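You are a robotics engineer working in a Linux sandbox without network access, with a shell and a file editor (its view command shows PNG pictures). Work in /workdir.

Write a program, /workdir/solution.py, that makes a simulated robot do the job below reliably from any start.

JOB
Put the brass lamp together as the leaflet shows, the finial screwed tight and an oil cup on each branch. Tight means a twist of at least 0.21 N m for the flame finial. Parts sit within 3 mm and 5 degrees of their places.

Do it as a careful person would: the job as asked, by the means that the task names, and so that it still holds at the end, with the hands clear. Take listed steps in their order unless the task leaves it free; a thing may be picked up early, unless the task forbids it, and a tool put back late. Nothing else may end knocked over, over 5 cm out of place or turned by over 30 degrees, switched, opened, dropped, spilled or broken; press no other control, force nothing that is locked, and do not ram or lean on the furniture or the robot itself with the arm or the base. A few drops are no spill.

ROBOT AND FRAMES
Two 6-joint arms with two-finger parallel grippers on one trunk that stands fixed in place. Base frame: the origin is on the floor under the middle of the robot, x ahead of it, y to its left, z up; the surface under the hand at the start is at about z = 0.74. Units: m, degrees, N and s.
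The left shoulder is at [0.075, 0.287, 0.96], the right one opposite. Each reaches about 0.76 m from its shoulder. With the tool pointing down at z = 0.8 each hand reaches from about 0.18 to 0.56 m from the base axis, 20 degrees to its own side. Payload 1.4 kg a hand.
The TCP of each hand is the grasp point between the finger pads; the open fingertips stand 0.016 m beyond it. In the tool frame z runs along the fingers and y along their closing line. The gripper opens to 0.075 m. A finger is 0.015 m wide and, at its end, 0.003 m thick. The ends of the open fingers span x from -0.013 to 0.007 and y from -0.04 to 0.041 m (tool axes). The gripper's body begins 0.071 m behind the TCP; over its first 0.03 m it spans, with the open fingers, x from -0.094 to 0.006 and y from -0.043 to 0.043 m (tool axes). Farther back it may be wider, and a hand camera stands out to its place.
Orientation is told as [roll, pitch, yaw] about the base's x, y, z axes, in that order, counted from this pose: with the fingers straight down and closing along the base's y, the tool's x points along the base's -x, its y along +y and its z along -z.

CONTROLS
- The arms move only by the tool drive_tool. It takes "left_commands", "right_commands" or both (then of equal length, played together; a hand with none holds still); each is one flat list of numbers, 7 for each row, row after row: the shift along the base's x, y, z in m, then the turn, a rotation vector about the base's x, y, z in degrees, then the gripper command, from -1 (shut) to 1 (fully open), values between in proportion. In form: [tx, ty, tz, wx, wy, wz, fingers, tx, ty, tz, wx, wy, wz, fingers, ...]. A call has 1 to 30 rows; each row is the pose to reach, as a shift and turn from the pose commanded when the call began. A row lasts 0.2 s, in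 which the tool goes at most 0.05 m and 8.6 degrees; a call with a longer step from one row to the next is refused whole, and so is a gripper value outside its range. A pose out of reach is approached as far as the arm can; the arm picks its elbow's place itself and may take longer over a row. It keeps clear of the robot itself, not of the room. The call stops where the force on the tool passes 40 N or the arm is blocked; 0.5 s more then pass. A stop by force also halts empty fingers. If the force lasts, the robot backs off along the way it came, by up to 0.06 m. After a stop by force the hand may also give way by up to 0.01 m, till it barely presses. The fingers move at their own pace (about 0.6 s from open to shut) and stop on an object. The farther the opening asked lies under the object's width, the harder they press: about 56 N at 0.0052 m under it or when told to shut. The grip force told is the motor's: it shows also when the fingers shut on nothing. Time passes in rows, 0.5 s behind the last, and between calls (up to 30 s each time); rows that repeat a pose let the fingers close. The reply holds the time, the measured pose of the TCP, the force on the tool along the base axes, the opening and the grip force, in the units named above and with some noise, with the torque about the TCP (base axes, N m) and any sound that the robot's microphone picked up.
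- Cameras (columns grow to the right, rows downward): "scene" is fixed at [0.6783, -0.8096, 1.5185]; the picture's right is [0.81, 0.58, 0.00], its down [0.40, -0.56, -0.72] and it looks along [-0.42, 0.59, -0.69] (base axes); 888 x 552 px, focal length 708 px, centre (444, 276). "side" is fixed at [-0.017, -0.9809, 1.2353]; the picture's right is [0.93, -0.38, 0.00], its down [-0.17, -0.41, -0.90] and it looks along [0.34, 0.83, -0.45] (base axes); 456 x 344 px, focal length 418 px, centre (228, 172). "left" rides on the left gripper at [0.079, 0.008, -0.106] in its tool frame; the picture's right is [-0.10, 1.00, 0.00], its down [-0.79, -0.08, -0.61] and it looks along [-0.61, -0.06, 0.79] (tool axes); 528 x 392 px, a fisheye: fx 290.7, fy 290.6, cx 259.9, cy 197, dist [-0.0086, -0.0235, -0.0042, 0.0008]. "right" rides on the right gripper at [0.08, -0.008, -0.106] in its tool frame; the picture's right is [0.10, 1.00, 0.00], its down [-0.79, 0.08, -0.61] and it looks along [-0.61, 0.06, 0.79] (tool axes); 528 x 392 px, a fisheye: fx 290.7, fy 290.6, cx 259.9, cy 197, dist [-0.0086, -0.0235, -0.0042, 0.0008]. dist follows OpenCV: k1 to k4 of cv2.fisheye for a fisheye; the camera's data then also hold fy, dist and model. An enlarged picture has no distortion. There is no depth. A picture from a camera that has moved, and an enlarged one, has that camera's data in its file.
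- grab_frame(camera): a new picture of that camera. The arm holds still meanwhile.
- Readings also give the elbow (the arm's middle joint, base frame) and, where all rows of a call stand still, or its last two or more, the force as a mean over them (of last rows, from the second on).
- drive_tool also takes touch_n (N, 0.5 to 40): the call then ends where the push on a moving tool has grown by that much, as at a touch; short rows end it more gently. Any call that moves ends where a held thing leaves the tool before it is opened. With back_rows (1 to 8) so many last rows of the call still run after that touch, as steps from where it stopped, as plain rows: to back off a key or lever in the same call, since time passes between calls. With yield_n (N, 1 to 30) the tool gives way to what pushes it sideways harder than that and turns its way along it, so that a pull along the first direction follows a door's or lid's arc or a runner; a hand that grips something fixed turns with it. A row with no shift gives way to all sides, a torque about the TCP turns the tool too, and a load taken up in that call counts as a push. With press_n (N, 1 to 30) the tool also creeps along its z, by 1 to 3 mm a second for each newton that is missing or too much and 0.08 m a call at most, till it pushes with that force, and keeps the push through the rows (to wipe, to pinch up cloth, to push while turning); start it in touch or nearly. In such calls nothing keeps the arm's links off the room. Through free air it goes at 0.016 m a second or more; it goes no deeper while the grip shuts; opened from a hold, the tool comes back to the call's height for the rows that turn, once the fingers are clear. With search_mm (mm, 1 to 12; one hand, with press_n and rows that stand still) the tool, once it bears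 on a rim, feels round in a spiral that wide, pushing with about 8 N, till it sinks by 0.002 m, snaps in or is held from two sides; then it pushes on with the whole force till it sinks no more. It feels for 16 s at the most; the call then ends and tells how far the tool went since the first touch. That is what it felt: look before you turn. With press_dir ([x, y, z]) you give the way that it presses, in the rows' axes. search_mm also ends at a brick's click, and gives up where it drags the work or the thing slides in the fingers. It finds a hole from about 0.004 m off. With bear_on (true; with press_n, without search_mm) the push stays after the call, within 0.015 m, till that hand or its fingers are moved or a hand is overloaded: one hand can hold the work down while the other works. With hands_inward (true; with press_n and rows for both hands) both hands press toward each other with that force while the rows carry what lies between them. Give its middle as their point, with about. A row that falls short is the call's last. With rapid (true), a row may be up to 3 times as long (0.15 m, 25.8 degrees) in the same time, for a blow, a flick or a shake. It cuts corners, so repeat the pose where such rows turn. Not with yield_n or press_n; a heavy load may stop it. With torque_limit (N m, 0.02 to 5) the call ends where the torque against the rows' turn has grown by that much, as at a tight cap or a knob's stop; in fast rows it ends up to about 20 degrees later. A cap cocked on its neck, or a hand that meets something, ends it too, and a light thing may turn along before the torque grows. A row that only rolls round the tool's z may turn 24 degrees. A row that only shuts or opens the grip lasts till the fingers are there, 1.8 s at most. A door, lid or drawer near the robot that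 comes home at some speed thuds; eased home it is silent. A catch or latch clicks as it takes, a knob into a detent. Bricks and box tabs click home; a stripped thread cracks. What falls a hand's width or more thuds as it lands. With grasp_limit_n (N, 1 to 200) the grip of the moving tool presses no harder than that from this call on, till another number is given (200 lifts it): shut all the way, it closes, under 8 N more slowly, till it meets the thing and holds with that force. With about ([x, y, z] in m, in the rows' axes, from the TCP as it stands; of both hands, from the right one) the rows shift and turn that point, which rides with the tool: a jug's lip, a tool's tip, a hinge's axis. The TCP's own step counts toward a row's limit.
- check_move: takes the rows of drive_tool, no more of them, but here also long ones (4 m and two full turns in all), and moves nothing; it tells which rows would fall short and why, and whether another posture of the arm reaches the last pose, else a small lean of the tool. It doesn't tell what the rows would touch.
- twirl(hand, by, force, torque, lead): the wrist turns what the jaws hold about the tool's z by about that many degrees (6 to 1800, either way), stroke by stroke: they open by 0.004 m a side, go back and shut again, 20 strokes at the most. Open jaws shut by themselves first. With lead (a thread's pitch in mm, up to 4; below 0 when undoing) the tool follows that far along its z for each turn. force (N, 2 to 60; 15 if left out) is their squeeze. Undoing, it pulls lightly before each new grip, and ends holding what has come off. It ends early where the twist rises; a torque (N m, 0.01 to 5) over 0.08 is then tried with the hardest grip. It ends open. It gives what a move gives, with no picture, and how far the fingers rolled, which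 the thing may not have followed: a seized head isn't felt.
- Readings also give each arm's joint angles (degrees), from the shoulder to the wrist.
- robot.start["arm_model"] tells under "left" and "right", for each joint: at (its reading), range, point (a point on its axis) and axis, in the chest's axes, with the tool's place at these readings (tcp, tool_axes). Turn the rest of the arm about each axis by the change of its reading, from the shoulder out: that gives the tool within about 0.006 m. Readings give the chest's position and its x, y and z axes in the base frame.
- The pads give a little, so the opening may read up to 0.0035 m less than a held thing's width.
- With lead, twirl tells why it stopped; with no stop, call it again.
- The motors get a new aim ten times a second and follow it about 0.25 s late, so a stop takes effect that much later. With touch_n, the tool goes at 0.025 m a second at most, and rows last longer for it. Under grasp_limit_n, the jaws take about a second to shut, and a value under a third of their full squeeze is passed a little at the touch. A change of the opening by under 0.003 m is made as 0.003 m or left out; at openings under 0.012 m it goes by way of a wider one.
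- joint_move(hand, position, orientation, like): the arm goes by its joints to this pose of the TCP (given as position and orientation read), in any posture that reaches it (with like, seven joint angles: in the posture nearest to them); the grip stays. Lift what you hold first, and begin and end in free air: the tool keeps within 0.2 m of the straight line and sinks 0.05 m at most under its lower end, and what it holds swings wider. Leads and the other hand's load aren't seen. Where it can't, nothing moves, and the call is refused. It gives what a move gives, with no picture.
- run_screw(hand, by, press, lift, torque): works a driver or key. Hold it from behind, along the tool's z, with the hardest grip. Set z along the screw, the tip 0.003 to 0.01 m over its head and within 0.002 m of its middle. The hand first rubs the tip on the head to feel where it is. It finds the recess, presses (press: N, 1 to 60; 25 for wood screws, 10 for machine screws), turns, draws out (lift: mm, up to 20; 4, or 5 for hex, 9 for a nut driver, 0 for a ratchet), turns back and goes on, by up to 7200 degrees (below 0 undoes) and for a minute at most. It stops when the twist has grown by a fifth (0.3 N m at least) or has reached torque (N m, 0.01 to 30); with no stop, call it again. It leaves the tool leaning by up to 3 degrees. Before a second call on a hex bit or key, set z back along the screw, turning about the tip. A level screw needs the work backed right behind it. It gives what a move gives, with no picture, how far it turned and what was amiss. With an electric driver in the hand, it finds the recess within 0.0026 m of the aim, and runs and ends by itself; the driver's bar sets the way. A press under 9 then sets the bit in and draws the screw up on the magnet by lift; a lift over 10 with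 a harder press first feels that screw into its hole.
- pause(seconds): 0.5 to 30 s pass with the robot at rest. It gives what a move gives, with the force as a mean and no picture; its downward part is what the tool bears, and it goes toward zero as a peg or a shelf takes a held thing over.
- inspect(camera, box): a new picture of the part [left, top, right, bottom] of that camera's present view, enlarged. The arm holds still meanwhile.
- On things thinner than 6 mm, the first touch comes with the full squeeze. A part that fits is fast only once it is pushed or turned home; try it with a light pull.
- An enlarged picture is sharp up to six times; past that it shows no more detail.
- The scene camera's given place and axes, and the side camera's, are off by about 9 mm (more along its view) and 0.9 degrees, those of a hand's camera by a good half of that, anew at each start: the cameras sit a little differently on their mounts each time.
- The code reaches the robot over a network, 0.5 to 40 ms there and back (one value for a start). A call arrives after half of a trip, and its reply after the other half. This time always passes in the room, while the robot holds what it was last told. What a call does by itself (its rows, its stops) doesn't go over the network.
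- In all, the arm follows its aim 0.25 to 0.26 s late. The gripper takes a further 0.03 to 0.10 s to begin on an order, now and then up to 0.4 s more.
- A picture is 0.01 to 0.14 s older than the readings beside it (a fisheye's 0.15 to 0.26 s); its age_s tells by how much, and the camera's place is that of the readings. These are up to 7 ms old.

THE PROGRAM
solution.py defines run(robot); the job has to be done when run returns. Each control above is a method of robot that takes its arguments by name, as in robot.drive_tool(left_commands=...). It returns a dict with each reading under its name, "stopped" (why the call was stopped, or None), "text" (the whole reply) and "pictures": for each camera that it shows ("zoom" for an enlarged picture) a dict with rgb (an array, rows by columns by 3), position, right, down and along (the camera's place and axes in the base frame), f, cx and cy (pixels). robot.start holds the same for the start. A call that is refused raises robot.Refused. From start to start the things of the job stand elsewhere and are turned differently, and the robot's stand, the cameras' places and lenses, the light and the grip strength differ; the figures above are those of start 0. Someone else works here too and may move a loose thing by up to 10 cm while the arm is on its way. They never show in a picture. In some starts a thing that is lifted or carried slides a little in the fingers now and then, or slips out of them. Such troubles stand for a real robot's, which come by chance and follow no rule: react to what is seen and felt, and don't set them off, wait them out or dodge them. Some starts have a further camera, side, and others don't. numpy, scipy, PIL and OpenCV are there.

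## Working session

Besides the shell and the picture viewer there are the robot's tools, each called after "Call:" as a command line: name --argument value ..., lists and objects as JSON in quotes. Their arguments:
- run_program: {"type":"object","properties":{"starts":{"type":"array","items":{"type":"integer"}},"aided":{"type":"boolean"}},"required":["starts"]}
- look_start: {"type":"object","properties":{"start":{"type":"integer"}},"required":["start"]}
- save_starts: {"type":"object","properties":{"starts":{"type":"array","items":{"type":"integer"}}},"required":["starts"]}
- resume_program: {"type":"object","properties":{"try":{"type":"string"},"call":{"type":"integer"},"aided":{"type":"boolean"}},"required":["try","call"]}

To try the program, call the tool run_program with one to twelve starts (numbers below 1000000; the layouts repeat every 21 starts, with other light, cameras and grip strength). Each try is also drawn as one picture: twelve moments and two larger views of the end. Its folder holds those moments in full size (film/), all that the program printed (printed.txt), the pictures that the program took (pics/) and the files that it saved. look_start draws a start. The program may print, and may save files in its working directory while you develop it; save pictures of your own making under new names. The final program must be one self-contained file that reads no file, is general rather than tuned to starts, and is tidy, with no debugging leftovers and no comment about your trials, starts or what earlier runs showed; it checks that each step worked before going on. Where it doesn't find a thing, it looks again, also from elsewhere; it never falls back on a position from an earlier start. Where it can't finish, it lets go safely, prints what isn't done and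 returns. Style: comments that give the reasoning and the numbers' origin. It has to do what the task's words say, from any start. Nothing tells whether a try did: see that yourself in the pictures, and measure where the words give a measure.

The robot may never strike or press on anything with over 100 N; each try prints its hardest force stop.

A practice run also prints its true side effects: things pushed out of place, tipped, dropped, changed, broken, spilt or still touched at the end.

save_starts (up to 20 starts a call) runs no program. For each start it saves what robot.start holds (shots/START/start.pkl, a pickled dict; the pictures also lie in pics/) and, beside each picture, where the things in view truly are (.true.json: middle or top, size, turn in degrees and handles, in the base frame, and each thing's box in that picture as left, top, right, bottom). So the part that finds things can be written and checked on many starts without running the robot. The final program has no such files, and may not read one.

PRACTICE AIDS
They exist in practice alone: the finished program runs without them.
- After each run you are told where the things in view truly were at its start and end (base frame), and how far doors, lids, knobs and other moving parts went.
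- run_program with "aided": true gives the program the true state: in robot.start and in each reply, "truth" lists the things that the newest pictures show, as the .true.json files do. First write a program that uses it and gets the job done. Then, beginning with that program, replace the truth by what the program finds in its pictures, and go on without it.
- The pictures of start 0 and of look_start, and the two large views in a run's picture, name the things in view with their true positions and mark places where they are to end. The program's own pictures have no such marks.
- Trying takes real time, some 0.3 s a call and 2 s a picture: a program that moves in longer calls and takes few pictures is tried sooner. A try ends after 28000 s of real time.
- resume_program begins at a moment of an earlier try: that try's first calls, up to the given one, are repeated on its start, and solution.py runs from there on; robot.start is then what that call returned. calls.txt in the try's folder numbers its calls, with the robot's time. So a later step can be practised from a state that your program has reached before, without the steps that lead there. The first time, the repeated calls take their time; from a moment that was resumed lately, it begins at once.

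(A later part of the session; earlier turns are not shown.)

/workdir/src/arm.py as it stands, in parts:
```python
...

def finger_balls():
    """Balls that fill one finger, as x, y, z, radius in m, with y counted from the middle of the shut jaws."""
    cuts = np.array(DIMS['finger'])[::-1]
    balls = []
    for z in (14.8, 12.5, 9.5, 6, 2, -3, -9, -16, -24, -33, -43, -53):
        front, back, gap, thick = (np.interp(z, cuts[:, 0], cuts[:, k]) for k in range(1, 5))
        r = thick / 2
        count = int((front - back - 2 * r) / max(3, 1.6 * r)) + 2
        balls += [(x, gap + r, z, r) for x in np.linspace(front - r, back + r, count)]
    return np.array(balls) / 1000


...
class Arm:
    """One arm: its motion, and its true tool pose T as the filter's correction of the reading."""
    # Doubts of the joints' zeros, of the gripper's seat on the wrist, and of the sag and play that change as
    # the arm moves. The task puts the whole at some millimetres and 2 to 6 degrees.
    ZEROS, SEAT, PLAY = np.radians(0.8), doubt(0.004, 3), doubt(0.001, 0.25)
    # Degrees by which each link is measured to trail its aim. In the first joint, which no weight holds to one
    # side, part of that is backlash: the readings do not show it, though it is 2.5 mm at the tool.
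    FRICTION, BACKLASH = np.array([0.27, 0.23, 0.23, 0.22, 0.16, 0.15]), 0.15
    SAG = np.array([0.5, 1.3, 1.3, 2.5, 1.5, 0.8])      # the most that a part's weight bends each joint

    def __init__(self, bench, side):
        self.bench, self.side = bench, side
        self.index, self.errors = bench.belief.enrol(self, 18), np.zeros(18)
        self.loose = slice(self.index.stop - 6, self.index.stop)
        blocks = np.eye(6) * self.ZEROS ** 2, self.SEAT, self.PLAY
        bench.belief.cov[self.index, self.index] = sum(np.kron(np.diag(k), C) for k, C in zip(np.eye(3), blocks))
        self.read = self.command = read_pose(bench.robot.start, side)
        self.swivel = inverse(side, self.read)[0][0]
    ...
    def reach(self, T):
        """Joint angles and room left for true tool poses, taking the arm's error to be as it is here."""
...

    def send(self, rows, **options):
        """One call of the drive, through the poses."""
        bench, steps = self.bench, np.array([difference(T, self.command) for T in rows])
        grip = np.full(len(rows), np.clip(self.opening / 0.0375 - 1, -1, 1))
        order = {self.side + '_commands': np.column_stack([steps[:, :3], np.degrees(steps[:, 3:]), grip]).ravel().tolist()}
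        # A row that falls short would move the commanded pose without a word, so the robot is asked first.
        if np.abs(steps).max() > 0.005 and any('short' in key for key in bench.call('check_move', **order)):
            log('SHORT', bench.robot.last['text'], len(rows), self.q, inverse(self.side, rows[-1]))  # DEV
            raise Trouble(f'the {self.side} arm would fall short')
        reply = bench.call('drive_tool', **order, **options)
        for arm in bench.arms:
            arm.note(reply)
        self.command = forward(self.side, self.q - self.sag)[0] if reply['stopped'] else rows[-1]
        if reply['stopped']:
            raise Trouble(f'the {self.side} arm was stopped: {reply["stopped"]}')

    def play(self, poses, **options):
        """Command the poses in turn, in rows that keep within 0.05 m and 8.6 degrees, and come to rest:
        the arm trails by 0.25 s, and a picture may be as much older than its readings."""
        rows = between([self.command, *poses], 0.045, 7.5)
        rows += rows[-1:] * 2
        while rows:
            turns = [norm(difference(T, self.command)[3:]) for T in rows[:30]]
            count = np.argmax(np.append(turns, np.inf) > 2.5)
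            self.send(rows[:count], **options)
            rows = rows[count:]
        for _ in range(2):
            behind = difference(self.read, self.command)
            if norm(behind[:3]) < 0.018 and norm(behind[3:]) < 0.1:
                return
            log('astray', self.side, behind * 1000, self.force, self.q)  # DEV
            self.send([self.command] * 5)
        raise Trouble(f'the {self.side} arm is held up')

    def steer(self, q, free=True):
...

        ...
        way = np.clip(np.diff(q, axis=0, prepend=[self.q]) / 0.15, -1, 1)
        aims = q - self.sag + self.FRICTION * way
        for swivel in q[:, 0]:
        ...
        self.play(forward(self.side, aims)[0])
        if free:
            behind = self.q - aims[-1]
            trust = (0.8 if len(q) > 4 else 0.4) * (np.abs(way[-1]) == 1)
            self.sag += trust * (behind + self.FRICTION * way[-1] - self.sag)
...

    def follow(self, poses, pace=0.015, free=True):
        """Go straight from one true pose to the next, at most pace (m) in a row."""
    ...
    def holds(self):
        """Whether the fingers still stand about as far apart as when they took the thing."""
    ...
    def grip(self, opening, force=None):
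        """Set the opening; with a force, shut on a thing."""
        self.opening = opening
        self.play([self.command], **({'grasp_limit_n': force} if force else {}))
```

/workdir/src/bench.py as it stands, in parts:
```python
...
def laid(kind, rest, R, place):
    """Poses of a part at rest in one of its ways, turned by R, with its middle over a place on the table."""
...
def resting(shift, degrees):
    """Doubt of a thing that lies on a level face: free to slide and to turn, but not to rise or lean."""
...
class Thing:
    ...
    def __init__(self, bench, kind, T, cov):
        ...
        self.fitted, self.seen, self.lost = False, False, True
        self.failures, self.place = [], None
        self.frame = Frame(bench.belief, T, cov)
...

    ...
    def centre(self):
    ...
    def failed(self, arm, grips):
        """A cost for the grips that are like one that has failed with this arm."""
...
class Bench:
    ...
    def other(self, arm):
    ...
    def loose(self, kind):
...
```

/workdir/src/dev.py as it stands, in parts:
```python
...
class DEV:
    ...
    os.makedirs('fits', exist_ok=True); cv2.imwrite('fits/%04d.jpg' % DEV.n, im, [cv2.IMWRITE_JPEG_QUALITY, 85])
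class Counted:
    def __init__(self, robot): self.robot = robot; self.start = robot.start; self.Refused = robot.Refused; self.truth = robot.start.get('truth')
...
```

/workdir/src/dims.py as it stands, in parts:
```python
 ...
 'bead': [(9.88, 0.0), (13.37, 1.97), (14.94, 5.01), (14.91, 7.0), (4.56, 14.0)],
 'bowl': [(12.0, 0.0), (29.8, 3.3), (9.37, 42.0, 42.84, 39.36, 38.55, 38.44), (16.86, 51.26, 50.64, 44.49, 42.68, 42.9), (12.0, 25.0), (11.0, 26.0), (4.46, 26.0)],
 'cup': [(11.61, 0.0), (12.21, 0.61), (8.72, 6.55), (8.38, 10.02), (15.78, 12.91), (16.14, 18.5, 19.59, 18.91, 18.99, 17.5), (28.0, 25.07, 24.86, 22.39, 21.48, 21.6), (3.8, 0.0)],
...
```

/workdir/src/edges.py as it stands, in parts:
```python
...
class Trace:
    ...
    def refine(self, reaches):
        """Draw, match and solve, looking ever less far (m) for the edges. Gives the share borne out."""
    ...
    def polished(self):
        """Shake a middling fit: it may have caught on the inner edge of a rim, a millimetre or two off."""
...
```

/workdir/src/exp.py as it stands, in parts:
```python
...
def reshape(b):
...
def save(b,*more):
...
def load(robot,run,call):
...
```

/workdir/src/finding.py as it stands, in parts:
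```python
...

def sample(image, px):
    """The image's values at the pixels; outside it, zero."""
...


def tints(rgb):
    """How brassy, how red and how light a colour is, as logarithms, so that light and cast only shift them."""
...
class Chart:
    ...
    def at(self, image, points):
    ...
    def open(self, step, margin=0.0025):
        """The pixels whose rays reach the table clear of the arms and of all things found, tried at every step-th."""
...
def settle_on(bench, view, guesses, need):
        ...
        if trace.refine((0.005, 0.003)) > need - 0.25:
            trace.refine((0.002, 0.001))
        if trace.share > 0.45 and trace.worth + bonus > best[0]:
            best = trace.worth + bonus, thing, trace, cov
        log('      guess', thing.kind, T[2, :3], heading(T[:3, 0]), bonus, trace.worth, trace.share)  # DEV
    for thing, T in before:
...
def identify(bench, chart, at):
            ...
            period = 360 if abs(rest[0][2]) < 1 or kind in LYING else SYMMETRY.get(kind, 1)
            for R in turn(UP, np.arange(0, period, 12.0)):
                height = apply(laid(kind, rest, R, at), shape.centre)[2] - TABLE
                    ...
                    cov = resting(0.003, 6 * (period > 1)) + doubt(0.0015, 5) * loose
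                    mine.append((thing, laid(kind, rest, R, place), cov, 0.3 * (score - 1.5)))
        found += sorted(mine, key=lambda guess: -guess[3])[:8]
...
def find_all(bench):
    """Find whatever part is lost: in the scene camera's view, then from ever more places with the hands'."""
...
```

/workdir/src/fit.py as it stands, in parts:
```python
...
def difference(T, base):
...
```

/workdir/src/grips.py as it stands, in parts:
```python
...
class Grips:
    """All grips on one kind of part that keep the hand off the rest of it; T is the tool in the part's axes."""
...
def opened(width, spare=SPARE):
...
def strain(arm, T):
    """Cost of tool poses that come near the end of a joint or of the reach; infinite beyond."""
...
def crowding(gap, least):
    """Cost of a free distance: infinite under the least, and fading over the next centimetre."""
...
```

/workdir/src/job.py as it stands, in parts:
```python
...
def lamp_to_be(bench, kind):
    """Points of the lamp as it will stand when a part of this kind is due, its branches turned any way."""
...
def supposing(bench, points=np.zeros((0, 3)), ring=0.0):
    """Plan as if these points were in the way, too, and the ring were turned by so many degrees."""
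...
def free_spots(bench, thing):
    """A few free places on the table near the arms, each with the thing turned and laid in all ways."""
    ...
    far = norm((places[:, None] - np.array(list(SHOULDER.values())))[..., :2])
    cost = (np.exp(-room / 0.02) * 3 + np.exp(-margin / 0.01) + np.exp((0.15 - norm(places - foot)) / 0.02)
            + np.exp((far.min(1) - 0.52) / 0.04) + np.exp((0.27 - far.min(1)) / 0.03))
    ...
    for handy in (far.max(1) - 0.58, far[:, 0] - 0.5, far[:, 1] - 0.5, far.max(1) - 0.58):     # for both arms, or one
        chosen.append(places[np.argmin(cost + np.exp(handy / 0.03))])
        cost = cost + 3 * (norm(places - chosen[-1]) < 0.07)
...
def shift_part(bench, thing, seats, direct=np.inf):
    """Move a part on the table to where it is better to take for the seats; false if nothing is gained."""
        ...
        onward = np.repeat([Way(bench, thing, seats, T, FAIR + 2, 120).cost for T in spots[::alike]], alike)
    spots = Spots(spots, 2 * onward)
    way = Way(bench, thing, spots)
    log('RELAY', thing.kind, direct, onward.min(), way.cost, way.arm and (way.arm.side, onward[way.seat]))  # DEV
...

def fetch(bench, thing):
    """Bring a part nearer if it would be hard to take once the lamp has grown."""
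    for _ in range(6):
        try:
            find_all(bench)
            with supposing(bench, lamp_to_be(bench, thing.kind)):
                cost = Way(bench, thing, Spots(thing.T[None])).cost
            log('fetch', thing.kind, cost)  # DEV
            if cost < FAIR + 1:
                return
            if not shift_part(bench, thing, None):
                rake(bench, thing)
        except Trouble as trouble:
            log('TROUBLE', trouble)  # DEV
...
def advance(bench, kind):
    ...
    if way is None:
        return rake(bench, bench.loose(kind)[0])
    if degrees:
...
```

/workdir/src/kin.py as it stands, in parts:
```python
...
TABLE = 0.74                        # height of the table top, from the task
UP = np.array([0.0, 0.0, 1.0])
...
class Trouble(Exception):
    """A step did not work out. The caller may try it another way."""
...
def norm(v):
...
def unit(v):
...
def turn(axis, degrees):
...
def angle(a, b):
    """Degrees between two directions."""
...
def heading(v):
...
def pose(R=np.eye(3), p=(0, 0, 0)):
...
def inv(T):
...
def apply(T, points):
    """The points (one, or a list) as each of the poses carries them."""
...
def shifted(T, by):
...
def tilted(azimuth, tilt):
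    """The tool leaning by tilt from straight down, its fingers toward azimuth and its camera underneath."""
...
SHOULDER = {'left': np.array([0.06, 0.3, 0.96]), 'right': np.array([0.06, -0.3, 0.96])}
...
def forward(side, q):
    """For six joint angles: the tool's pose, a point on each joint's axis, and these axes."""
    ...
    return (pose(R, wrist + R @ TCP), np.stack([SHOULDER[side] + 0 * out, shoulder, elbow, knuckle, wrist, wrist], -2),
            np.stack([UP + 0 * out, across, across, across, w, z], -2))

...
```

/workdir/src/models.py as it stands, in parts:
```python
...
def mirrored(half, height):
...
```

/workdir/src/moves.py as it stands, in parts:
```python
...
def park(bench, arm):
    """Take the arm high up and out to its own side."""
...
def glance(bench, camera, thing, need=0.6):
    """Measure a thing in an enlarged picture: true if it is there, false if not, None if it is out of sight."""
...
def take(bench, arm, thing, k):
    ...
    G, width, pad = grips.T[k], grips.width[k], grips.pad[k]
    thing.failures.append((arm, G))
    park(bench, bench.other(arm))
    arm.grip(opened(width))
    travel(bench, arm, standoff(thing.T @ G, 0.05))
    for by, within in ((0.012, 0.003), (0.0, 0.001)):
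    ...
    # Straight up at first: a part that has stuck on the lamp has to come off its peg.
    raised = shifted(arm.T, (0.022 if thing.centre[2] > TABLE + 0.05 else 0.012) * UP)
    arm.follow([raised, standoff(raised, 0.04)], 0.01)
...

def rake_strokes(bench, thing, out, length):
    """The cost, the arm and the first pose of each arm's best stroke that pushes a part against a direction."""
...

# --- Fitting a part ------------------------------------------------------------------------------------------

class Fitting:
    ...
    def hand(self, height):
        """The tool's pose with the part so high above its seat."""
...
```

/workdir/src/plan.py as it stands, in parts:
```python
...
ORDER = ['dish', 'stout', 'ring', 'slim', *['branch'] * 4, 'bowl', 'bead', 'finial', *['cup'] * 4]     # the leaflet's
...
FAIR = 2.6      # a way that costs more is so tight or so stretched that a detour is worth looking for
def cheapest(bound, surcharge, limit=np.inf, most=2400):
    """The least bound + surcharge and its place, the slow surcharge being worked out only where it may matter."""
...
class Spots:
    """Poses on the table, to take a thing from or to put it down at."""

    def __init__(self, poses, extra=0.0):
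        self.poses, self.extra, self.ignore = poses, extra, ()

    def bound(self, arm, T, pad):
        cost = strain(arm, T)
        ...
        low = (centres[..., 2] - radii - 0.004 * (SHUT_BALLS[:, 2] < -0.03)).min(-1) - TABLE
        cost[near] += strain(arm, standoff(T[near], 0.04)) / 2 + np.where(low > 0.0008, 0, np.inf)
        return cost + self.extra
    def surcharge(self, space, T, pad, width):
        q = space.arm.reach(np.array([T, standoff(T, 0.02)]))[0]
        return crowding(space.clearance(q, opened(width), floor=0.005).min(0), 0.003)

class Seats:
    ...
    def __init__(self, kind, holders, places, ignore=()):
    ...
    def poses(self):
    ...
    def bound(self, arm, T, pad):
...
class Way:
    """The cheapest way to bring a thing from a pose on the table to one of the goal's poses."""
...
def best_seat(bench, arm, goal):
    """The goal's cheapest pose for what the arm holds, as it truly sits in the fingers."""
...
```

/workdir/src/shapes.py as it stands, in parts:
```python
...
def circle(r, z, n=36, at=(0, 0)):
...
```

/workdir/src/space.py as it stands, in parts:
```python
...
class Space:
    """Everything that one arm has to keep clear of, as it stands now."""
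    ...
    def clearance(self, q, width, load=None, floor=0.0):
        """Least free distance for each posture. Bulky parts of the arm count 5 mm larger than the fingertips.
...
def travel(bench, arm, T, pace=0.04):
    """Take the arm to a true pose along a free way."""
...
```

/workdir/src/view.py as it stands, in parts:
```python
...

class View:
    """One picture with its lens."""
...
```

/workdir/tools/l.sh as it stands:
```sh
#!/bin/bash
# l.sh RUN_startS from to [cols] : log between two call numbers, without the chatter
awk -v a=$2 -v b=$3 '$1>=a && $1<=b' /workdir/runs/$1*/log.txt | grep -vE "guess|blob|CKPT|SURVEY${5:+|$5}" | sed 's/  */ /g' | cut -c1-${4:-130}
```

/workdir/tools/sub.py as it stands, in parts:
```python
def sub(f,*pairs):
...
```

```bash
cd /workdir; tools/l.sh 027_start70 68 400 150 'settle|fetch .* [012]\.|fit#|sink|lowered' | head -70; tools/l.sh 027_start67 68 200 150 'settle|fetch .* [012]\.|fit#|sink|lowered' | head -40
```

```text
 87 FOUND cup scene ok d [-7.9 -1.3 -0. ] yaw -1 up [-0. 0. 1.] true [0. 0. 1.]
 87 fixture block 2.33 [ 50.3 -18.2 74. ] -1.5
 87 fixture leaflet 2.85 [68.7 19.3 74. ] 0.72
 87 fetch branch inf
 87 RELAY branch inf 0.0 inf None
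 87 RAKE branch 1.0 right [73.8 -4.9 75.3] [-0. 0.8 -0.5] [ 0.9 0.5 -0. ] 72.0
 97 raking [ 3.4 2.3 5.5 4.3 -18.1 -1. ] [-1.4 -0.7 1.8]
 99 raked [-57. -32.4 6.6 24.4 -40.8 -0.3] [1.8 0.8 0.1]
 117 FOUND branch right ok d [-7.5 -0.4 0.5] yaw -0 up [ 0.1 1. -0. ] true [0.1 1. 0. ]
 117 fetch branch inf
 117 RELAY branch inf 0.0 inf None
 117 RAKE branch 0.59 right [72.9 -7.6 75.5] [-0.3 0.7 -0.7] [ 1. 0.3 -0. ] 72.0
 125 raking [ 2.1 -0.4 -0.6 5.8 -11.2 -0.5] [-1.1 -0.4 0.3]
 127 raked [-58.7 -16.6 1.2 11.5 -29.1 -1.9] [2.2 0.8 2. ]
 145 FOUND branch right ok d [-5. -2. 0.8] yaw -0 up [ 0.1 1. -0. ] true [0.1 1. 0. ]
 146 PLAN dish 0.84 ('left', np.int64(339), np.int64(2)) 0
 159 before close [-0.2 0.5 -0.8 1.4 2.2 0.3]
 160 closed 24.1 24.0
 163 in hand 24.1 [-1.3 -0. 0.5 0.2 -0. -0.3]
 165 face right 72 5 0.22
 170 off [ -6.6 2.3 196.4 0.6 -0.6 -0.7] sd [12.2 20.6 10.2 6. 4.3 29.2]
 180 off [ -0.5 0.3 181.5 0.2 0.2 -0.5] sd [11.9 19.1 10.2 5.3 4. 33.9]
 217 seated dish [1 1 0] [ 0.1 -0.3 -0.4] 0.12
 218 PLAN stout 0.38 ('right', np.int64(2668), np.int64(1)) 0
 218 TROUBLE no free way for the left arm
 233 PLAN stout 0.43 ('left', np.int64(580), np.int64(4)) 0
 242 before close [ 1. 0.2 -0.2 -1.7 -0.5 -2.9]
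 243 closed 38.9 38.7
 245 TROUBLE the left arm was stopped: stopped in row 9 (left hand): the held thing left the tool; the commanded pose is now the measured one
 273 FOUND stout left ok d [ 0.8 -0.7 0. ] yaw -0 up [-0. -0. 1.] true [0. 0. 1.]
 273 PLAN stout 0.59 ('left', np.int64(2020), np.int64(23)) 0
 285 before close [-0.3 0.3 -0.4 2. 3.5 0.8]
 286 closed 34.3 38.7
 289 in hand 34.3 [ 1.4 -0. -0.1 0.2 1.2 -0.3]
 291 face right 72 5 0.22
 296 off [ -3.5 -0. 176.4 0.2 -0.2 -0. ] sd [11.1 18.2 10.1 13. 6.4 28.7]
 306 off [ -1.9 1.5 161.3 0.2 0.5 0.6] sd [ 2.3 2.1 2.3 4.1 5.1 27.7]
 313 off [ 0.8 -1. 161.7 -0.3 -0.3 0.3] sd [ 2.1 1.8 1.9 3.5 4.7 27. ]
 319 off [ -0.4 -0.1 161.1 0.2 0.1 0.1] sd [ 1.9 1.7 1.9 3.3 4.5 26.5]
 349 seated stout [1 1 0] [ 0. 0. -0.6] 0.54
 350 PLAN ring 0.89 ('right', np.int64(1012), np.int64(6)) 0
 364 before close [ 1.5 0.1 1.2 -2. 2.3 -2. ]
 365 closed 57.1 58.0
 367 astray right [ -2.6 -13.1 -25.8 -63. 37. 14.4] [ 0.8 1.6 -3.1] [ 66.6 56. 76.9 5.4 109.8 20.6]
 368 astray right [ -2.6 -13.2 -25.8 -63. 37. 14.2] [ 0.8 1.1 -3. ] [ 66.6 56. 76.9 5.4 109.8 20.6]
 369 TROUBLE the right arm is held up
 373 put down ring [36.5 -9.5 74. ] 30.0 [0. 0. 1.]
 380 down 4.0 [ 0.9 1.5 4.2 8.3 -2.8 8.1] [-1.1 -0.7 -1.7]
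 382 down -1.0 [-0.5 -0.1 -1. 4. 2.1 4.2] [ 0.1 0.1 -1.7]
 383 down -6.0 [ 2.2 0.7 -2.4 4.1 -8.9 0.3] [-1.2 -1.6 1.8]
 384 down -10.0 [ 4.9 1.3 -3.2 5.1 -23.9 -0.1] [-1.2 -2.4 3.1]
 396 MISSING branch scene [34.8 17.3 74.9]
 71 astray left [ 4.2 -2.6 18.4 -28.4 -52.6 2.5] [-30.3 11.6 10.8] [20.6 90.7 28.6 -2.5 86. 89.6]
 72 raking [ 2.3 -0.4 8.1 -21.7 -33.6 2.4] [-25.3 9.4 10.1]
 74 raked [-59.8 36.1 -2.3 2.1 0.2 -1.9] [ 2.6 -1. -1.2]
 84 FOUND branch scene ok d [-6.9 1.4 0.7] yaw 0 up [0.1 1. 0. ] true [0.1 1. 0. ]
 84 fetch branch inf
 84 RELAY branch inf 0.0 inf None
 84 RAKE branch 1.21 left [72.2 -1. 75.3] [-0. -0.8 -0.5] [ 0.9 -0.5 -0. ] 72.0
 92 astray left [ 7.1 -3.4 23.4 -30.6 -60.1 4.2] [-12.4 4.3 5.6] [20.6 91.1 26.8 -2.3 85.6 89.7]
 93 raking [ 3. -0.8 5.1 -18.9 -28.2 3.5] [-19.1 7.9 7.9]
 95 raked [-55.1 32.7 3.1 -18.6 -30. 2.8] [ 4.1 -2.3 -1. ]
 105 FOUND branch scene ok d [-8.2 1.5 0.7] yaw 1 up [0.1 1. 0. ] true [0.1 1. 0. ]
 105 fetch branch inf
 105 RELAY branch inf 0.0 inf None
 105 RAKE branch 0.89 left [71.6 -1. 75.3] [-0. -0.8 -0.5] [ 0.9 -0.5 -0. ] 72.0
 113 raking [ 4.8 -0.8 7. -9.8 -22.8 -0. ] [-2.7 1.2 1.4]
 115 raked [-53.3 30.9 9.9 -22. -43.8 2.9] [ 1.6 -0.7 0.1]
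 125 FOUND branch scene ok d [-7.6 2. 0.4] yaw 0 up [0.1 1. 0. ] true [0.1 1. 0. ]
 125 fetch branch inf
 125 RELAY branch inf 0.0 inf None
 125 RAKE branch 0.79 left [70.4 -1.1 75.4] [-0. -0.8 -0.6] [ 0.9 -0.5 -0. ] 72.0
 133 raking [ 3.6 -0.3 3.8 -8. -15.8 0.2] [-1.7 0.3 1. ]
 135 raked [-54.8 30.7 6.4 -24.7 -33.1 0.4] [ 2.4 -1.5 0.3]
 145 FOUND branch scene ok d [-8.5 0.6 0.4] yaw 0 up [0.1 1. 0. ] true [0.1 1. 0. ]
 145 fetch branch inf
 145 RELAY branch inf 0.0 2.63 ('right', np.float64(0.0))
 156 before close [ 1.3 -0.9 1.3 1.6 -4.5 -2.9]
 157 closed 18.5 19.84
 160 in hand 18.5 [ 0.8 0.5 -0.3 -0.4 -0.4 -0.3]
 160 put down branch [ 46.3 -18.3 74.7] -63.43 [0.1 1. 0. ]
 167 down 4.0 [ 2.8 -1. 5.2 -2.7 -5. -1.6] [-0.9 -0.3 -0.4]
 169 down -1.0 [ 2.5 -1. -0.3 -3.2 -7.9 -0.7] [-0.6 -0.8 0.6]
 171 down -6.0 [ 4.8 0.4 -2.9 1.6 -17.8 -3.2] [-0.5 -1.8 0.8]
 173 down -10.0 [ 7.7 1.3 -3.1 6.1 -25.6 -2.4] [-0.9 -0.9 2. ]
 180 PLAN dish 0.9 ('left', np.int64(262), np.int64(3)) 0
 191 before close [-0. 0.2 -0. -3.7 -1. -2. ]
 192 closed 24.2 24.0
 195 in hand 24.2 [-0.2 0.1 -0.1 0.1 0.1 0.3]
 197 face right 72 5 0.22
```

```bash
cd /workdir; grep -n "40 N\|41 N\|limit" runs/027_start68/calls.txt runs/027_start72/calls.txt | cut -c1-300 | head; ls runs/027_start68 runs/027_start68/film | head -40 | tr '\n' ' '; sed -n 268,280p runs/027_start68/calls.txt | cut -c1-200
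```

```text
runs/027_start68: calls.txt ckpt_1053.pkl ckpt_1279.pkl ckpt_1506.pkl ckpt_158.pkl ckpt_1730.pkl ckpt_222.pkl ckpt_248.pkl ckpt_286.pkl ckpt_334.pkl ckpt_350.pkl ckpt_369.pkl ckpt_598.pkl ckpt_831.pkl ckpt_92.pkl film film.png fits log.txt pics printed.txt solution.py  runs/027_start68/film: 00_0s.png 01_357s.png 02_544s.png 03_608s.png 04_703s.png 05_765s.png 06_814s.png 07_859s.png 08_908s.png 09_930s.png 10_954s.png 11_979s.png 268 232.5 s drive_tool
269 232.5 s inspect
270 232.6 s check_move
271 233.9 s drive_tool
272 233.9 s check_move
273 236.4 s drive_tool
274 236.5 s check_move
275 237.8 s drive_tool
276 237.8 s check_move
277 238.9 s drive_tool
278 240.0 s drive_tool
279 241.2 s drive_tool
280 242.5 s drive_tool
```

```bash
cd /workdir/tools; cat > ck.py <<'E'
from sim0 import *
import exp, glob, warnings; warnings.simplefilter('ignore')
DEV.on=False
def ck(run,call):
    b=pickle.load(open(glob.glob('/workdir/runs/%s*/ckpt_%d.pkl'%(run,call))[0],'rb'))[0]; exp.reshape(b); return b
E
cat > t9b.py <<'E'
from ck import *
b=ck('027_start72',212); th=min(b.loose('branch'),key=lambda t:norm(t.centre[:2]-[.278,-.014])); print(th.centre*100,th.T[2,:3])
g=Grips.of('branch'); picks=th.T@g.T; sp=Spots(th.T)
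for arm in b.arms:
    first=g.cost+sp.bound(arm,picks,None); u=np.flatnonzero(np.isfinite(first)); u=u[np.argsort(first[u])]
    S=Space(b,arm,[th],other=False); q=arm.reach(picks[u])[0]; gap=S.clearance(q,opened(g.width[u]),floor=.005)
    S2=Space(b,arm,b.things[1:],other=False); S2.tree=cKDTree([[9,9,9]]); gap2=S2.clearance(q,opened(g.width[u]),floor=.005)
    print(arm.side,len(u),(gap>.003).sum(),(gap2>.003).sum(),np.sort(gap)[::-1][:8]*1000,np.sort(gap2)[::-1][:8]*1000)
    k=np.argsort(-gap)[:5]; print(q[k],first[u][k],g.width[u][k]*1000)
for t in b.things: print(t.kind,t.centre*100,end='; ')
# signs of the joint axes
for side in SIDES:
    q=np.array([20,30,90,20,70,30.]); T,P,A=forward(side,q)
    print(side,[round(float(difference(forward(side,q+.01*e)[0],T)[3:]@a/np.radians(.01))) for e,a in zip(np.eye(6),A)])
for k in ('stout','slim','bead','foot'):
    pr=np.array(mirrored(DIMS[k][:-1],{'stout':40,'slim':50,'bead':14}[k]) if k!='foot' else DIMS[k]); z=np.linspace(pr[0,1],pr[-1,1],400); r=np.interp(z,pr[:,1],pr[:,0]); print(k,np.trapezoid(np.pi*(r*r-4.5**2),z)*8.5e-6*9.81)
E
python3 t9b.py
```

```text
[27.6 -1.6 74.9] [0.1 1.  0. ]
left 24 0 11 [-0.8 -0.8 -0.9 -1.3 -1.4 -1.4 -5.6 -7.3] [8.6 8.  7.6 7.3 6.4 6.3 6.3 6.3]
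[[  45.    46.2   93.1   55.7   60.3 -114.1]
 [  49.3   41.4   99.5   47.5   68.5 -107.4]
 [  54.    38.3  104.4   41.    77.6 -101.6]
 [  49.3   41.6   99.6   47.2   68.5 -107.4]
 [  58.9   36.9  107.8   36.1   87.1  -96.4]] [3.1 1.8 1.6 1.6 1.5] [23.5 23.5 23.5 23.5 23.5]
right 43 1 12 [ 4.8  1.2 -1.3 -1.5 -1.5 -4.9 -5.1 -5.6] [9.4 9.  8.8 7.6 7.3 7.2 6.4 6.3]
[[ 52.6  41.   98.4  42.6  82.3 -74. ]
 [ 46.5  39.2 101.   41.1 103.5  84.5]
 [ 56.4  32.5 112.2  37.4  72.1 -85.1]
 [ 56.4  31.6 113.3  33.1  72.8 -69.4]
 [ 56.5  32.3 112.1  37.7  72.1 -85.1]] [2.  2.6 2.4 2.  2.6] [15.3 17.7 18.3 19.8 18.3]
foot [ 34.7 -11.2  76.1]; dish [38.2  4.9 74.9]; stout [52.1  1.3 76. ]; ring [34.8 32.4 74.9]; slim [21.8 20.8 76.5]; branch [ 38.1 -57.6  75. ]; branch [27.6 -1.6 74.9]; branch [ 43.9 -38.6  76.7]; branch [26.5  3.2 74.8]; bowl [42.1 19.  75.4]; bead [27.4 12.7 74.7]; finial [ 52.5 -31.1  74.9]; cup [48.  -5.8 75.4]; cup [ 50.7 -49.4  75.4]; cup [ 25.9 -37.3  75.4]; cup [ 52.4 -14.8  75.4]; leaflet [70.7  5.5 87.1]; block [ 39.8 -32.8  74.9]; left [-1, 1, 1, 1, -1, -1]
right [1, 1, 1, 1, 1, 1]
stout 1.669725110794263
slim 1.1975394071844128
bead 0.6179617953110116
foot 23.808649750129614
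```

```bash
cd /workdir/src; PYTHONPATH=../tools python3 - <<'E'
from sub import sub
sub('dims.py',("(29.8, 3.3), (9.37, 42.0, 42.84, 39.36, 38.55, 38.44), (16.86, 51.26, 50.64, 44.49, 42.68, 42.9)","(30.8, 3.0), (8.7, 42.5, 42.4, 38.8, 37.6, 37.2), (16.3, 51.7, 51.4, 45.1, 43.3, 43.3)"))
sub('kin.py',("np.stack([UP + 0 * out, across, across, across, w, z], -2))","np.stack([s * UP + 0 * out, across, across, across, s * w, s * z], -2))"))
sub('arm.py',
("""    SAG = np.array([0.5, 1.3, 1.3, 2.5, 1.5, 0.8])      # the most that a part's weight bends each joint
""","""    STIFFNESS = np.radians([80, 80, 80, 10, 10, 10])    # N m a degree, measured: 3 N bend the arm by 0.02 m
    SAG = np.array([0.5, 0.7, 0.7, 1.5, 1.2, 0.8])      # the most degrees that this leaves unexplained
"""),
("""    def send(self, rows, **options):""","""    def droop(self, q):
        \"\"\"Degrees by which the joints give under the part in the hand.\"\"\"
        if not self.holds():
            return 0 * q
        T, points, axes = forward(self.side, q)
        middle = apply(T @ self.held.frame.local, self.held.shape.centre)
        return WEIGHT[self.held.kind] * (axes * np.cross(UP, middle[..., None, :] - points)).sum(-1) / self.STIFFNESS

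    def unbent(self):
        \"\"\"The commanded pose at which the arm would stand as it does, if it touched nothing.\"\"\"
        return forward(self.side, self.q - self.sag - self.droop(self.q))[0]

    def send(self, rows, **options):"""),
("self.command = forward(self.side, self.q - self.sag)[0] if reply['stopped'] else rows[-1]","self.command = self.unbent() if reply['stopped'] else rows[-1]"),
("""            behind = difference(self.read, self.command)
            if norm(behind[:3]) < 0.018 and norm(behind[3:]) < 0.1:""","""            behind = difference(self.unbent(), self.command)
            if norm(behind[:3]) < 0.025 and norm(behind[3:]) < 0.12:"""),
("aims = q - self.sag + self.FRICTION * way","aims = q - self.sag - self.droop(q) + self.FRICTION * way"),
("""            behind = self.q - aims[-1]
""","""            behind = self.q - aims[-1] - self.droop(self.q)
            DEV.bend(self, behind, way[-1], len(q))  # DEV
"""),
("""        self.opening = opening
        self.play""","""        if opening and self.holds():
            raise Trouble(f'the {self.side} hand is not free')
        self.opening = opening
        self.play"""),
("""def finger_balls():""","""# N: each part's volume, in brass
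WEIGHT = {'dish': 2.2, 'stout': 1.7, 'ring': 3.1, 'slim': 1.2, 'branch': 1.1, 'bowl': 2.2, 'bead': 0.6, 'finial': 0.85, 'cup': 0.65}


def finger_balls():"""))
sub('dev.py',("class Counted:","""def bend(arm, behind, way, n):
    if DEV.on and os.path.exists('log.txt'):
        with open('bend.txt', 'a') as f: print(arm.side, arm.held.kind if arm.holds() else 'none', n, *np.round(np.r_[arm.q, behind, way, arm.droop(arm.q)], 3), file=f)
DEV.bend = bend
class Counted:"""))
sub('finding.py',
("""            trace.refine((0.002, 0.001))
        if trace.share""","""            trace.refine((0.002, 0.001))
        if trace.worth + bonus > best[0] - 0.12:
            trace = trace.polished()
        if trace.share"""),
("for R in turn(UP, np.arange(0, period, 12.0)):","for R in turn(UP, np.arange(0, period, 6.0 if period == 72 else 12.0)):"),
("""                    mine.append((thing, laid(kind, rest, R, place), cov, 0.3 * (score - 1.5)))""",
"""                    # A part's underside has fewer marks to miss than its top, so it has to fit clearly better.
                    mine.append((thing, laid(kind, rest, R, place), cov, 0.3 * (score - 1.5) - 0.05 * (rest not in RESTS[kind])))"""))
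sub('plan.py',("""    def __init__(self, poses, extra=0.0):
        self.poses, self.extra, self.ignore = poses, extra, ()""","""    def __init__(self, poses, extra=0.0, ignore=()):
        self.poses, self.extra, self.ignore = poses, extra, ignore"""))
E
grep -n "best_seat\|put_down" *.py
```

```text
job.py:80:    put_down(bench, way.arm, spots)
job.py:135:        return put_down(bench, way.arm, Spots(free_spots(bench, thing)))
job.py:175:                    put_down(bench, arm, Spots(free_spots(bench, arm.held)))
moves.py:134:def put_down(bench, arm, spots):
moves.py:136:    thing, spot = arm.held, spots.poses[best_seat(bench, arm, spots)]
moves.py:220:        j = best_seat(bench, arm, seats)
plan.py:119:def best_seat(bench, arm, goal):
```

```bash
cd /workdir/src; PYTHONPATH=../tools python3 - <<'E'
from sub import sub
sub('plan.py',("""    \"\"\"Poses on the table, to take a thing from or to put it down at.\"\"\"

    def __init__(self, poses, extra=0.0, ignore=()):
        self.poses, self.extra, self.ignore = poses, extra, ignore""","""    \"\"\"Poses on the table, to take a thing from or to put it down at.

    drop: how far the fingers may reach under the thing, which then falls that little way.\"\"\"

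    def __init__(self, poses, extra=0.0, ignore=(), drop=0.0):
        self.poses, self.extra, self.ignore, self.drop = poses, extra, ignore, drop"""),
("""np.where(low > 0.0008, 0, np.inf)""","""np.where(low > 0.0008 - self.drop, np.maximum(-500 * low, 0), np.inf)"""),
("opened(width), floor=0.005).min(0), 0.003)","opened(width), floor=0.005 + self.drop).min(0), 0.003)"))
sub('bench.py',("self.failures, self.place = [], None","self.failures, self.place, self.origin = [], None, T"))
sub('moves.py',
("""    thing.failures.append((arm, G))
    park""","""    thing.failures.append((arm, G))
    on_lamp = thing.centre[2] > TABLE + 0.04
    thing.origin = thing.origin if on_lamp else thing.T
    park"""),
("(0.022 if thing.centre[2] > TABLE + 0.05 else 0.012)","(0.022 if on_lamp else 0.012)"),
("""def put_down(bench, arm, spots):
    \"\"\"Set the held thing down at the best of the spots.\"\"\"
    thing, spot = arm.held, spots.poses[best_seat(bench, arm, spots)]
""","""def put_down(bench, arm, poses, extra=0.0):
    \"\"\"Set the held thing down in the best of the poses; if it is held too badly for those, where it came from.\"\"\"
    thing = arm.held
    spots = Spots(np.vstack([poses, thing.origin[None]]), np.append(extra + np.zeros(len(poses)), np.max(extra) + 3), drop=0.007)
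    spot = spots.poses[best_seat(bench, arm, spots)]
"""))
s=open('moves.py').read()
a=s.index('def rake_strokes'); b=s.index('# --- Fitting a part')
s=s[:a]+'''def relief(thing, spread):
    """A function that gives the height of a part's top at places, or the most within so many cells of them."""
    skin, cell = thing.skin(), 0.0025
    corner = skin[:, :2].min(0) - 5 * cell
    i, j = np.rint((skin[:, :2] - corner) / cell).astype(int).T
    heights = np.zeros((j.max() + 6, i.max() + 6))
    np.maximum.at(heights, (j, i), skin[:, 2])
    heights = cv2.dilate(heights, np.ones((2 * spread + 1,) * 2))
    return lambda places: sample(heights, (places[..., :2] - corner) / cell)


def rake_strokes(bench, thing, out, length):
    """The cost, the arm and the first pose of each arm's best stroke that draws a part against a direction."""
    grid = np.arange(-0.06, 0.06, 0.004)
    tips = np.array([(x, y, 0) for x in grid for y in grid]) + [*thing.centre[:2], TABLE + 0.004]
    tips = tips[cKDTree(thing.skin()[:, :2]).query(tips[:, :2])[0] < 0.035]
    wide, narrow, finger = relief(thing, 1), relief(thing, 0), FINGER_BALLS[FINGER_BALLS[:, 2] > -0.02]

    def rise(top, T):
        """How far the finger has to rise to lie on the part."""
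        centres = apply(T, finger[:, :3] * [1, 0, 1])
        return np.maximum(top(centres) - centres[..., 2] + 2 * finger[:, 3], 0).max(-1)

    for arm in bench.arms:
        azimuth = heading(thing.centre - SHOULDER[arm.side])
        if angle(out, turn(UP, azimuth)[:, 0]) > 80:        # a finger that is pushed tip first digs into the table
            continue
        R = np.array([tilted(azimuth + aside, tilt) @ turn(UP, roll)
                      for aside in (-15, 0, 15) for tilt in (35, 42, 48, 53, 57) for roll in (-90, -70, 70, 90)])
        T, space = pose(R, tips[:, None] - R @ [0, 0, 0.016]).reshape(-1, 4, 4), Space(bench, arm, [thing], other=False)
        T = T[np.isfinite(strain(arm, T))]
        # Best is a finger that comes down beside the part, has much of it to climb, and draws through its middle.
        start = rise(wide, T)
        hook = np.min([np.max([rise(narrow, shifted(T, side * np.cross(UP, out) - s * out)) for s in (0.008, 0.015, 0.022)], 0)
                       for side in (-0.003, 0.003)], 0) - start
        bound = (start / 0.005 + 4 * np.exp(-hook / 0.004) + np.abs((apply(T, [0, 0, 0.016]) - thing.centre) @ np.cross(UP, out)) / 0.025
                 + sum(strain(arm, shifted(T, by)) for by in (0, 0.035 * UP, -length * out)) / 3 + thing.failed(arm, inv(thing.T) @ T))

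        def surcharge(batch):
            q = arm.reach(np.array([shifted(T[batch], -length * share * out) for share in (0, 0.5, 1)]))[0]
            return crowding(space.clearance(q, 0.0, floor=0.008).min(0), 0.003)

        cost, place = cheapest(bound, surcharge, 5, 400)
        if place:
            log('      stroke', arm.side, cost, start[place] * 1000, hook[place] * 1000, out)  # DEV
            yield cost, arm, T[place]


def best_rake(bench, thing):
    """A stroke toward a near place, down a free lane, at which the part would be fair to take; or None."""
    skin, others = thing.skin()[::10, :2], np.vstack([other.skin() for other in bench.things if other is not thing])
    others = cKDTree(others[others[:, 2] < TABLE + 0.03, :2])
    shifts, found = np.vstack([circle(r, 0, 24) for r in (0.03, 0.05, 0.07, 0.1, 0.13, 0.16)]), []
    far = np.min([norm((thing.centre + shifts - shoulder)[:, :2]) for shoulder in SHOULDER.values()], 0)
    for shift in shifts[np.argsort(norm(shifts) + 2 * np.maximum(far, 0.6))[:np.sum(far < 0.67)]]:
        room = others.query(skin + np.linspace(0, 1, 12)[:, None, None] * shift[:2])[0].min(1)
        there, out, length = shifted(thing.T, shift), -unit(shift), min(norm(shift), 0.06) + 0.02
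        fresh = all(angle(out, stroke[3]) > 10 for stroke in found)
        if fresh and room.min() > min(0.012, room[0] - 0.002) and Way(bench, thing, Spots(there[None]), there, FAIR + 0.6, 200).arm:
            found += [(cost + 0.15 * len(found), arm, T, out, length) for cost, arm, T in rake_strokes(bench, thing, out, length)]
            if len(found) > 5 or any(stroke[0] < 1.3 for stroke in found):
                break
    return min(found, key=lambda stroke: stroke[0], default=[None])[1:]


def rake(bench, thing, arm, T, out, length):
    """Draw a part nearer that no grip can reach. With the camera turned to the side the hand can lie lower,
    and the tip of the shut fingers then gets 0.06 m farther than a pinch does."""
    log('RAKE', thing.kind, arm.side, T[:3, 3] * 100, T[2, :3], out, length * 1000)  # DEV
    hold = inv(thing.T) @ T
    thing.failures.append((arm, hold))
    park(bench, bench.other(arm))
    arm.grip(0.0)
    travel(bench, arm, shifted(T, 0.05 * UP - 0.02 * unit((T[:3, 3] - SHOULDER[arm.side]) * [1, 1, 0])))
    thing.lost = True
    if glance(bench, arm.side, thing):
        T = shifted(T, (thing.T @ hold - T)[:3, 3] * [1, 1, 0])
        arm.follow([shifted(T, 0.035 * UP)])
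        arm.follow([shifted(T, -0.003 * UP)], 0.005, free=False)
        log('   raking', difference(arm.T, T) * 1000, arm.force)  # DEV
        arm.follow([shifted(T, -0.003 * UP - length * out)], 0.005, free=False)
        log('   raked', difference(arm.T, T) * 1000, arm.force)  # DEV
        arm.follow([shifted(arm.T, 0.04 * UP)], 0.008, free=False)
        thing.frame.put(shifted(thing.T, (0.02 - length) * out), resting(0.015, 30))


'''+s[b:]
open('moves.py','w').write(s)
s=open('finding.py').read()
a=s.index('def sample('); b=s.index('def tints')
fn=s[a:b]; open('finding.py','w').write(s[:a]+s[b:])
s=open('view.py').read(); open('view.py','w').write(s.replace('class View:',fn+'class View:'))
sub('job.py',
("""    cost = (np.exp(-room / 0.02) * 3 + np.exp""","""    cost = (np.exp(-room / 0.02) * 3 + 50 * (room < 0.012) + np.exp"""),
("np.argmin(cost + np.exp(handy / 0.03))","np.argmin(cost + np.minimum(np.exp(handy / 0.03), 4))"),
("""    spots = Spots(spots, 2 * onward)
    way = Way(bench, thing, spots)""","""    way = Way(bench, thing, Spots(spots, 2 * onward))"""),
("put_down(bench, way.arm, spots)\n","put_down(bench, way.arm, spots, 2 * onward)\n"),
("put_down(bench, way.arm, Spots(free_spots(bench, thing)))","put_down(bench, way.arm, free_spots(bench, thing))"),
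("put_down(bench, arm, Spots(free_spots(bench, arm.held)))","put_down(bench, arm, free_spots(bench, arm.held))"),
("""def fetch(bench, thing):
    \"\"\"Bring a part nearer if it would be hard to take once the lamp has grown.\"\"\"
    for _ in range(6):
        try:
            find_all(bench)
            with supposing(bench, lamp_to_be(bench, thing.kind)):
                cost = Way(bench, thing, Spots(thing.T[None])).cost
            log('fetch', thing.kind, cost)  # DEV
            if cost < FAIR + 1:
                return
            if not shift_part(bench, thing, None):
                rake(bench, thing)
""","""def neighbours(bench, thing):
    \"\"\"The loose parts that may be in the hand's way at this one, the nearest first.\"\"\"
    def apart(other):
        return norm(other.centre - thing.centre) - other.shape.radius

    return sorted((t for t in bench.things if t.kind in ORDER and not t.fitted and t is not thing and apart(t) < 0.13), key=apart)


def effort(bench, thing, ignore=()):
    return Way(bench, thing, Spots(thing.T[None], ignore=ignore)).cost


def ease(bench, thing):
    \"\"\"Make a part easier to take: clear a neighbour away if that is what it needs, else rake it nearer.\"\"\"
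    others = neighbours(bench, thing)
    stroke = () if effort(bench, thing, others) < FAIR + 1 else best_rake(bench, thing)
    if stroke:
        return rake(bench, thing, *stroke)
    if not any(shift_part(bench, other, None) for other in sorted(others, key=lambda t: round(min(effort(bench, thing, [t]), 9)))):
        raise Trouble(f'the {thing.kind} is out of reach')


def fetch(bench, thing):
    \"\"\"Bring a part nearer if it would be hard to take once the lamp has grown.\"\"\"
    for _ in range(8):
        try:
            find_all(bench)
            with supposing(bench, lamp_to_be(bench, thing.kind)):
                cost = effort(bench, thing, neighbours(bench, thing))
            log('fetch', thing.kind, cost)  # DEV
            if cost < FAIR + 1:
                return
            DEV.save(bench)  # DEV
            if not shift_part(bench, thing, None):
                ease(bench, thing)
"""),
("return rake(bench, bench.loose(kind)[0])","return ease(bench, min(bench.loose(kind), key=lambda t: effort(bench, t, neighbours(bench, t))))"))
E
cd ../tools; sed -i "s/elif w\[0\]=='RAKE': out.append.*/elif w[0]=='RAKE': out.append('rake(%s)'%w[2])\n        elif w[0]=='stroke': out.append('<%s>'%' '.join(w[1:5]))/" t9.py; export OMP_NUM_THREADS=1; echo 1 2 4 7 15 17 18 20 | timeout 560 xargs -n1 -P2 python3 t9.py
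```

```text
2 12s cu5.2 put br3.08 cu3.28
1 14s cuinf put fiinf <right 0.59 0.0 11.45> rake(right)
4 16s brinf <left 2.94 4.65 6.47> <right 2.99 2.47 7.94> <left 4.06 4.52 6.79> <left 2.09 0.0 9.87> <right 3.23 2.47 6.73> <left 2.14 0.84 7.68> rake(left) brinf <left 0.92 0.0 8.96> <right 1.47 0.0 9.18> rake(left) brinf put
7 16s brinf <right 1.9 0.08 9.92> <right 1.83 0.08 11.23> <right 1.81 0.97 7.31> <right 1.09 0.0 8.56> rake(right) brinf <right 0.71 0.0 10.15> rake(right)
17 17s brinf <left 2.64 2.77 14.84> rake(left) brinf <left 1.47 0.4 8.3> rake(left) brinf put
15 22s br3.45 brinf <left 0.97 0.09 9.19> rake(left) cu3.24 brinf put brinf put brinf <right 2.67 0.0 5.55> <left 1.22 0.0 9.23> <right 1.83 0.77 11.52> <left 1.17 0.37 9.95> <right 1.51 0.0 11.41> rake(left) brinf <left 0.89 0.18 11.13> rake(left) brinf <left 1.01 0.0 10.6> rake(left) brinf put brinf put br2.85
20 13s cu4.94 put brinf <right 1.13 0.0 8.85> rake(right) br5.01 <right 0.56 0.0 10.8> rake(right)
18 18s brinf <right 1.12 0.0 26.19> rake(right) brinf put brinf <right 3.55 6.0 4.23> rake(right) brinf <right 0.8 0.0 9.91> rake(right) brinf put brinf put brinf [the branch is out of reach] brinf [the branch is out of reach] brinf [the branch is out of reach]
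```

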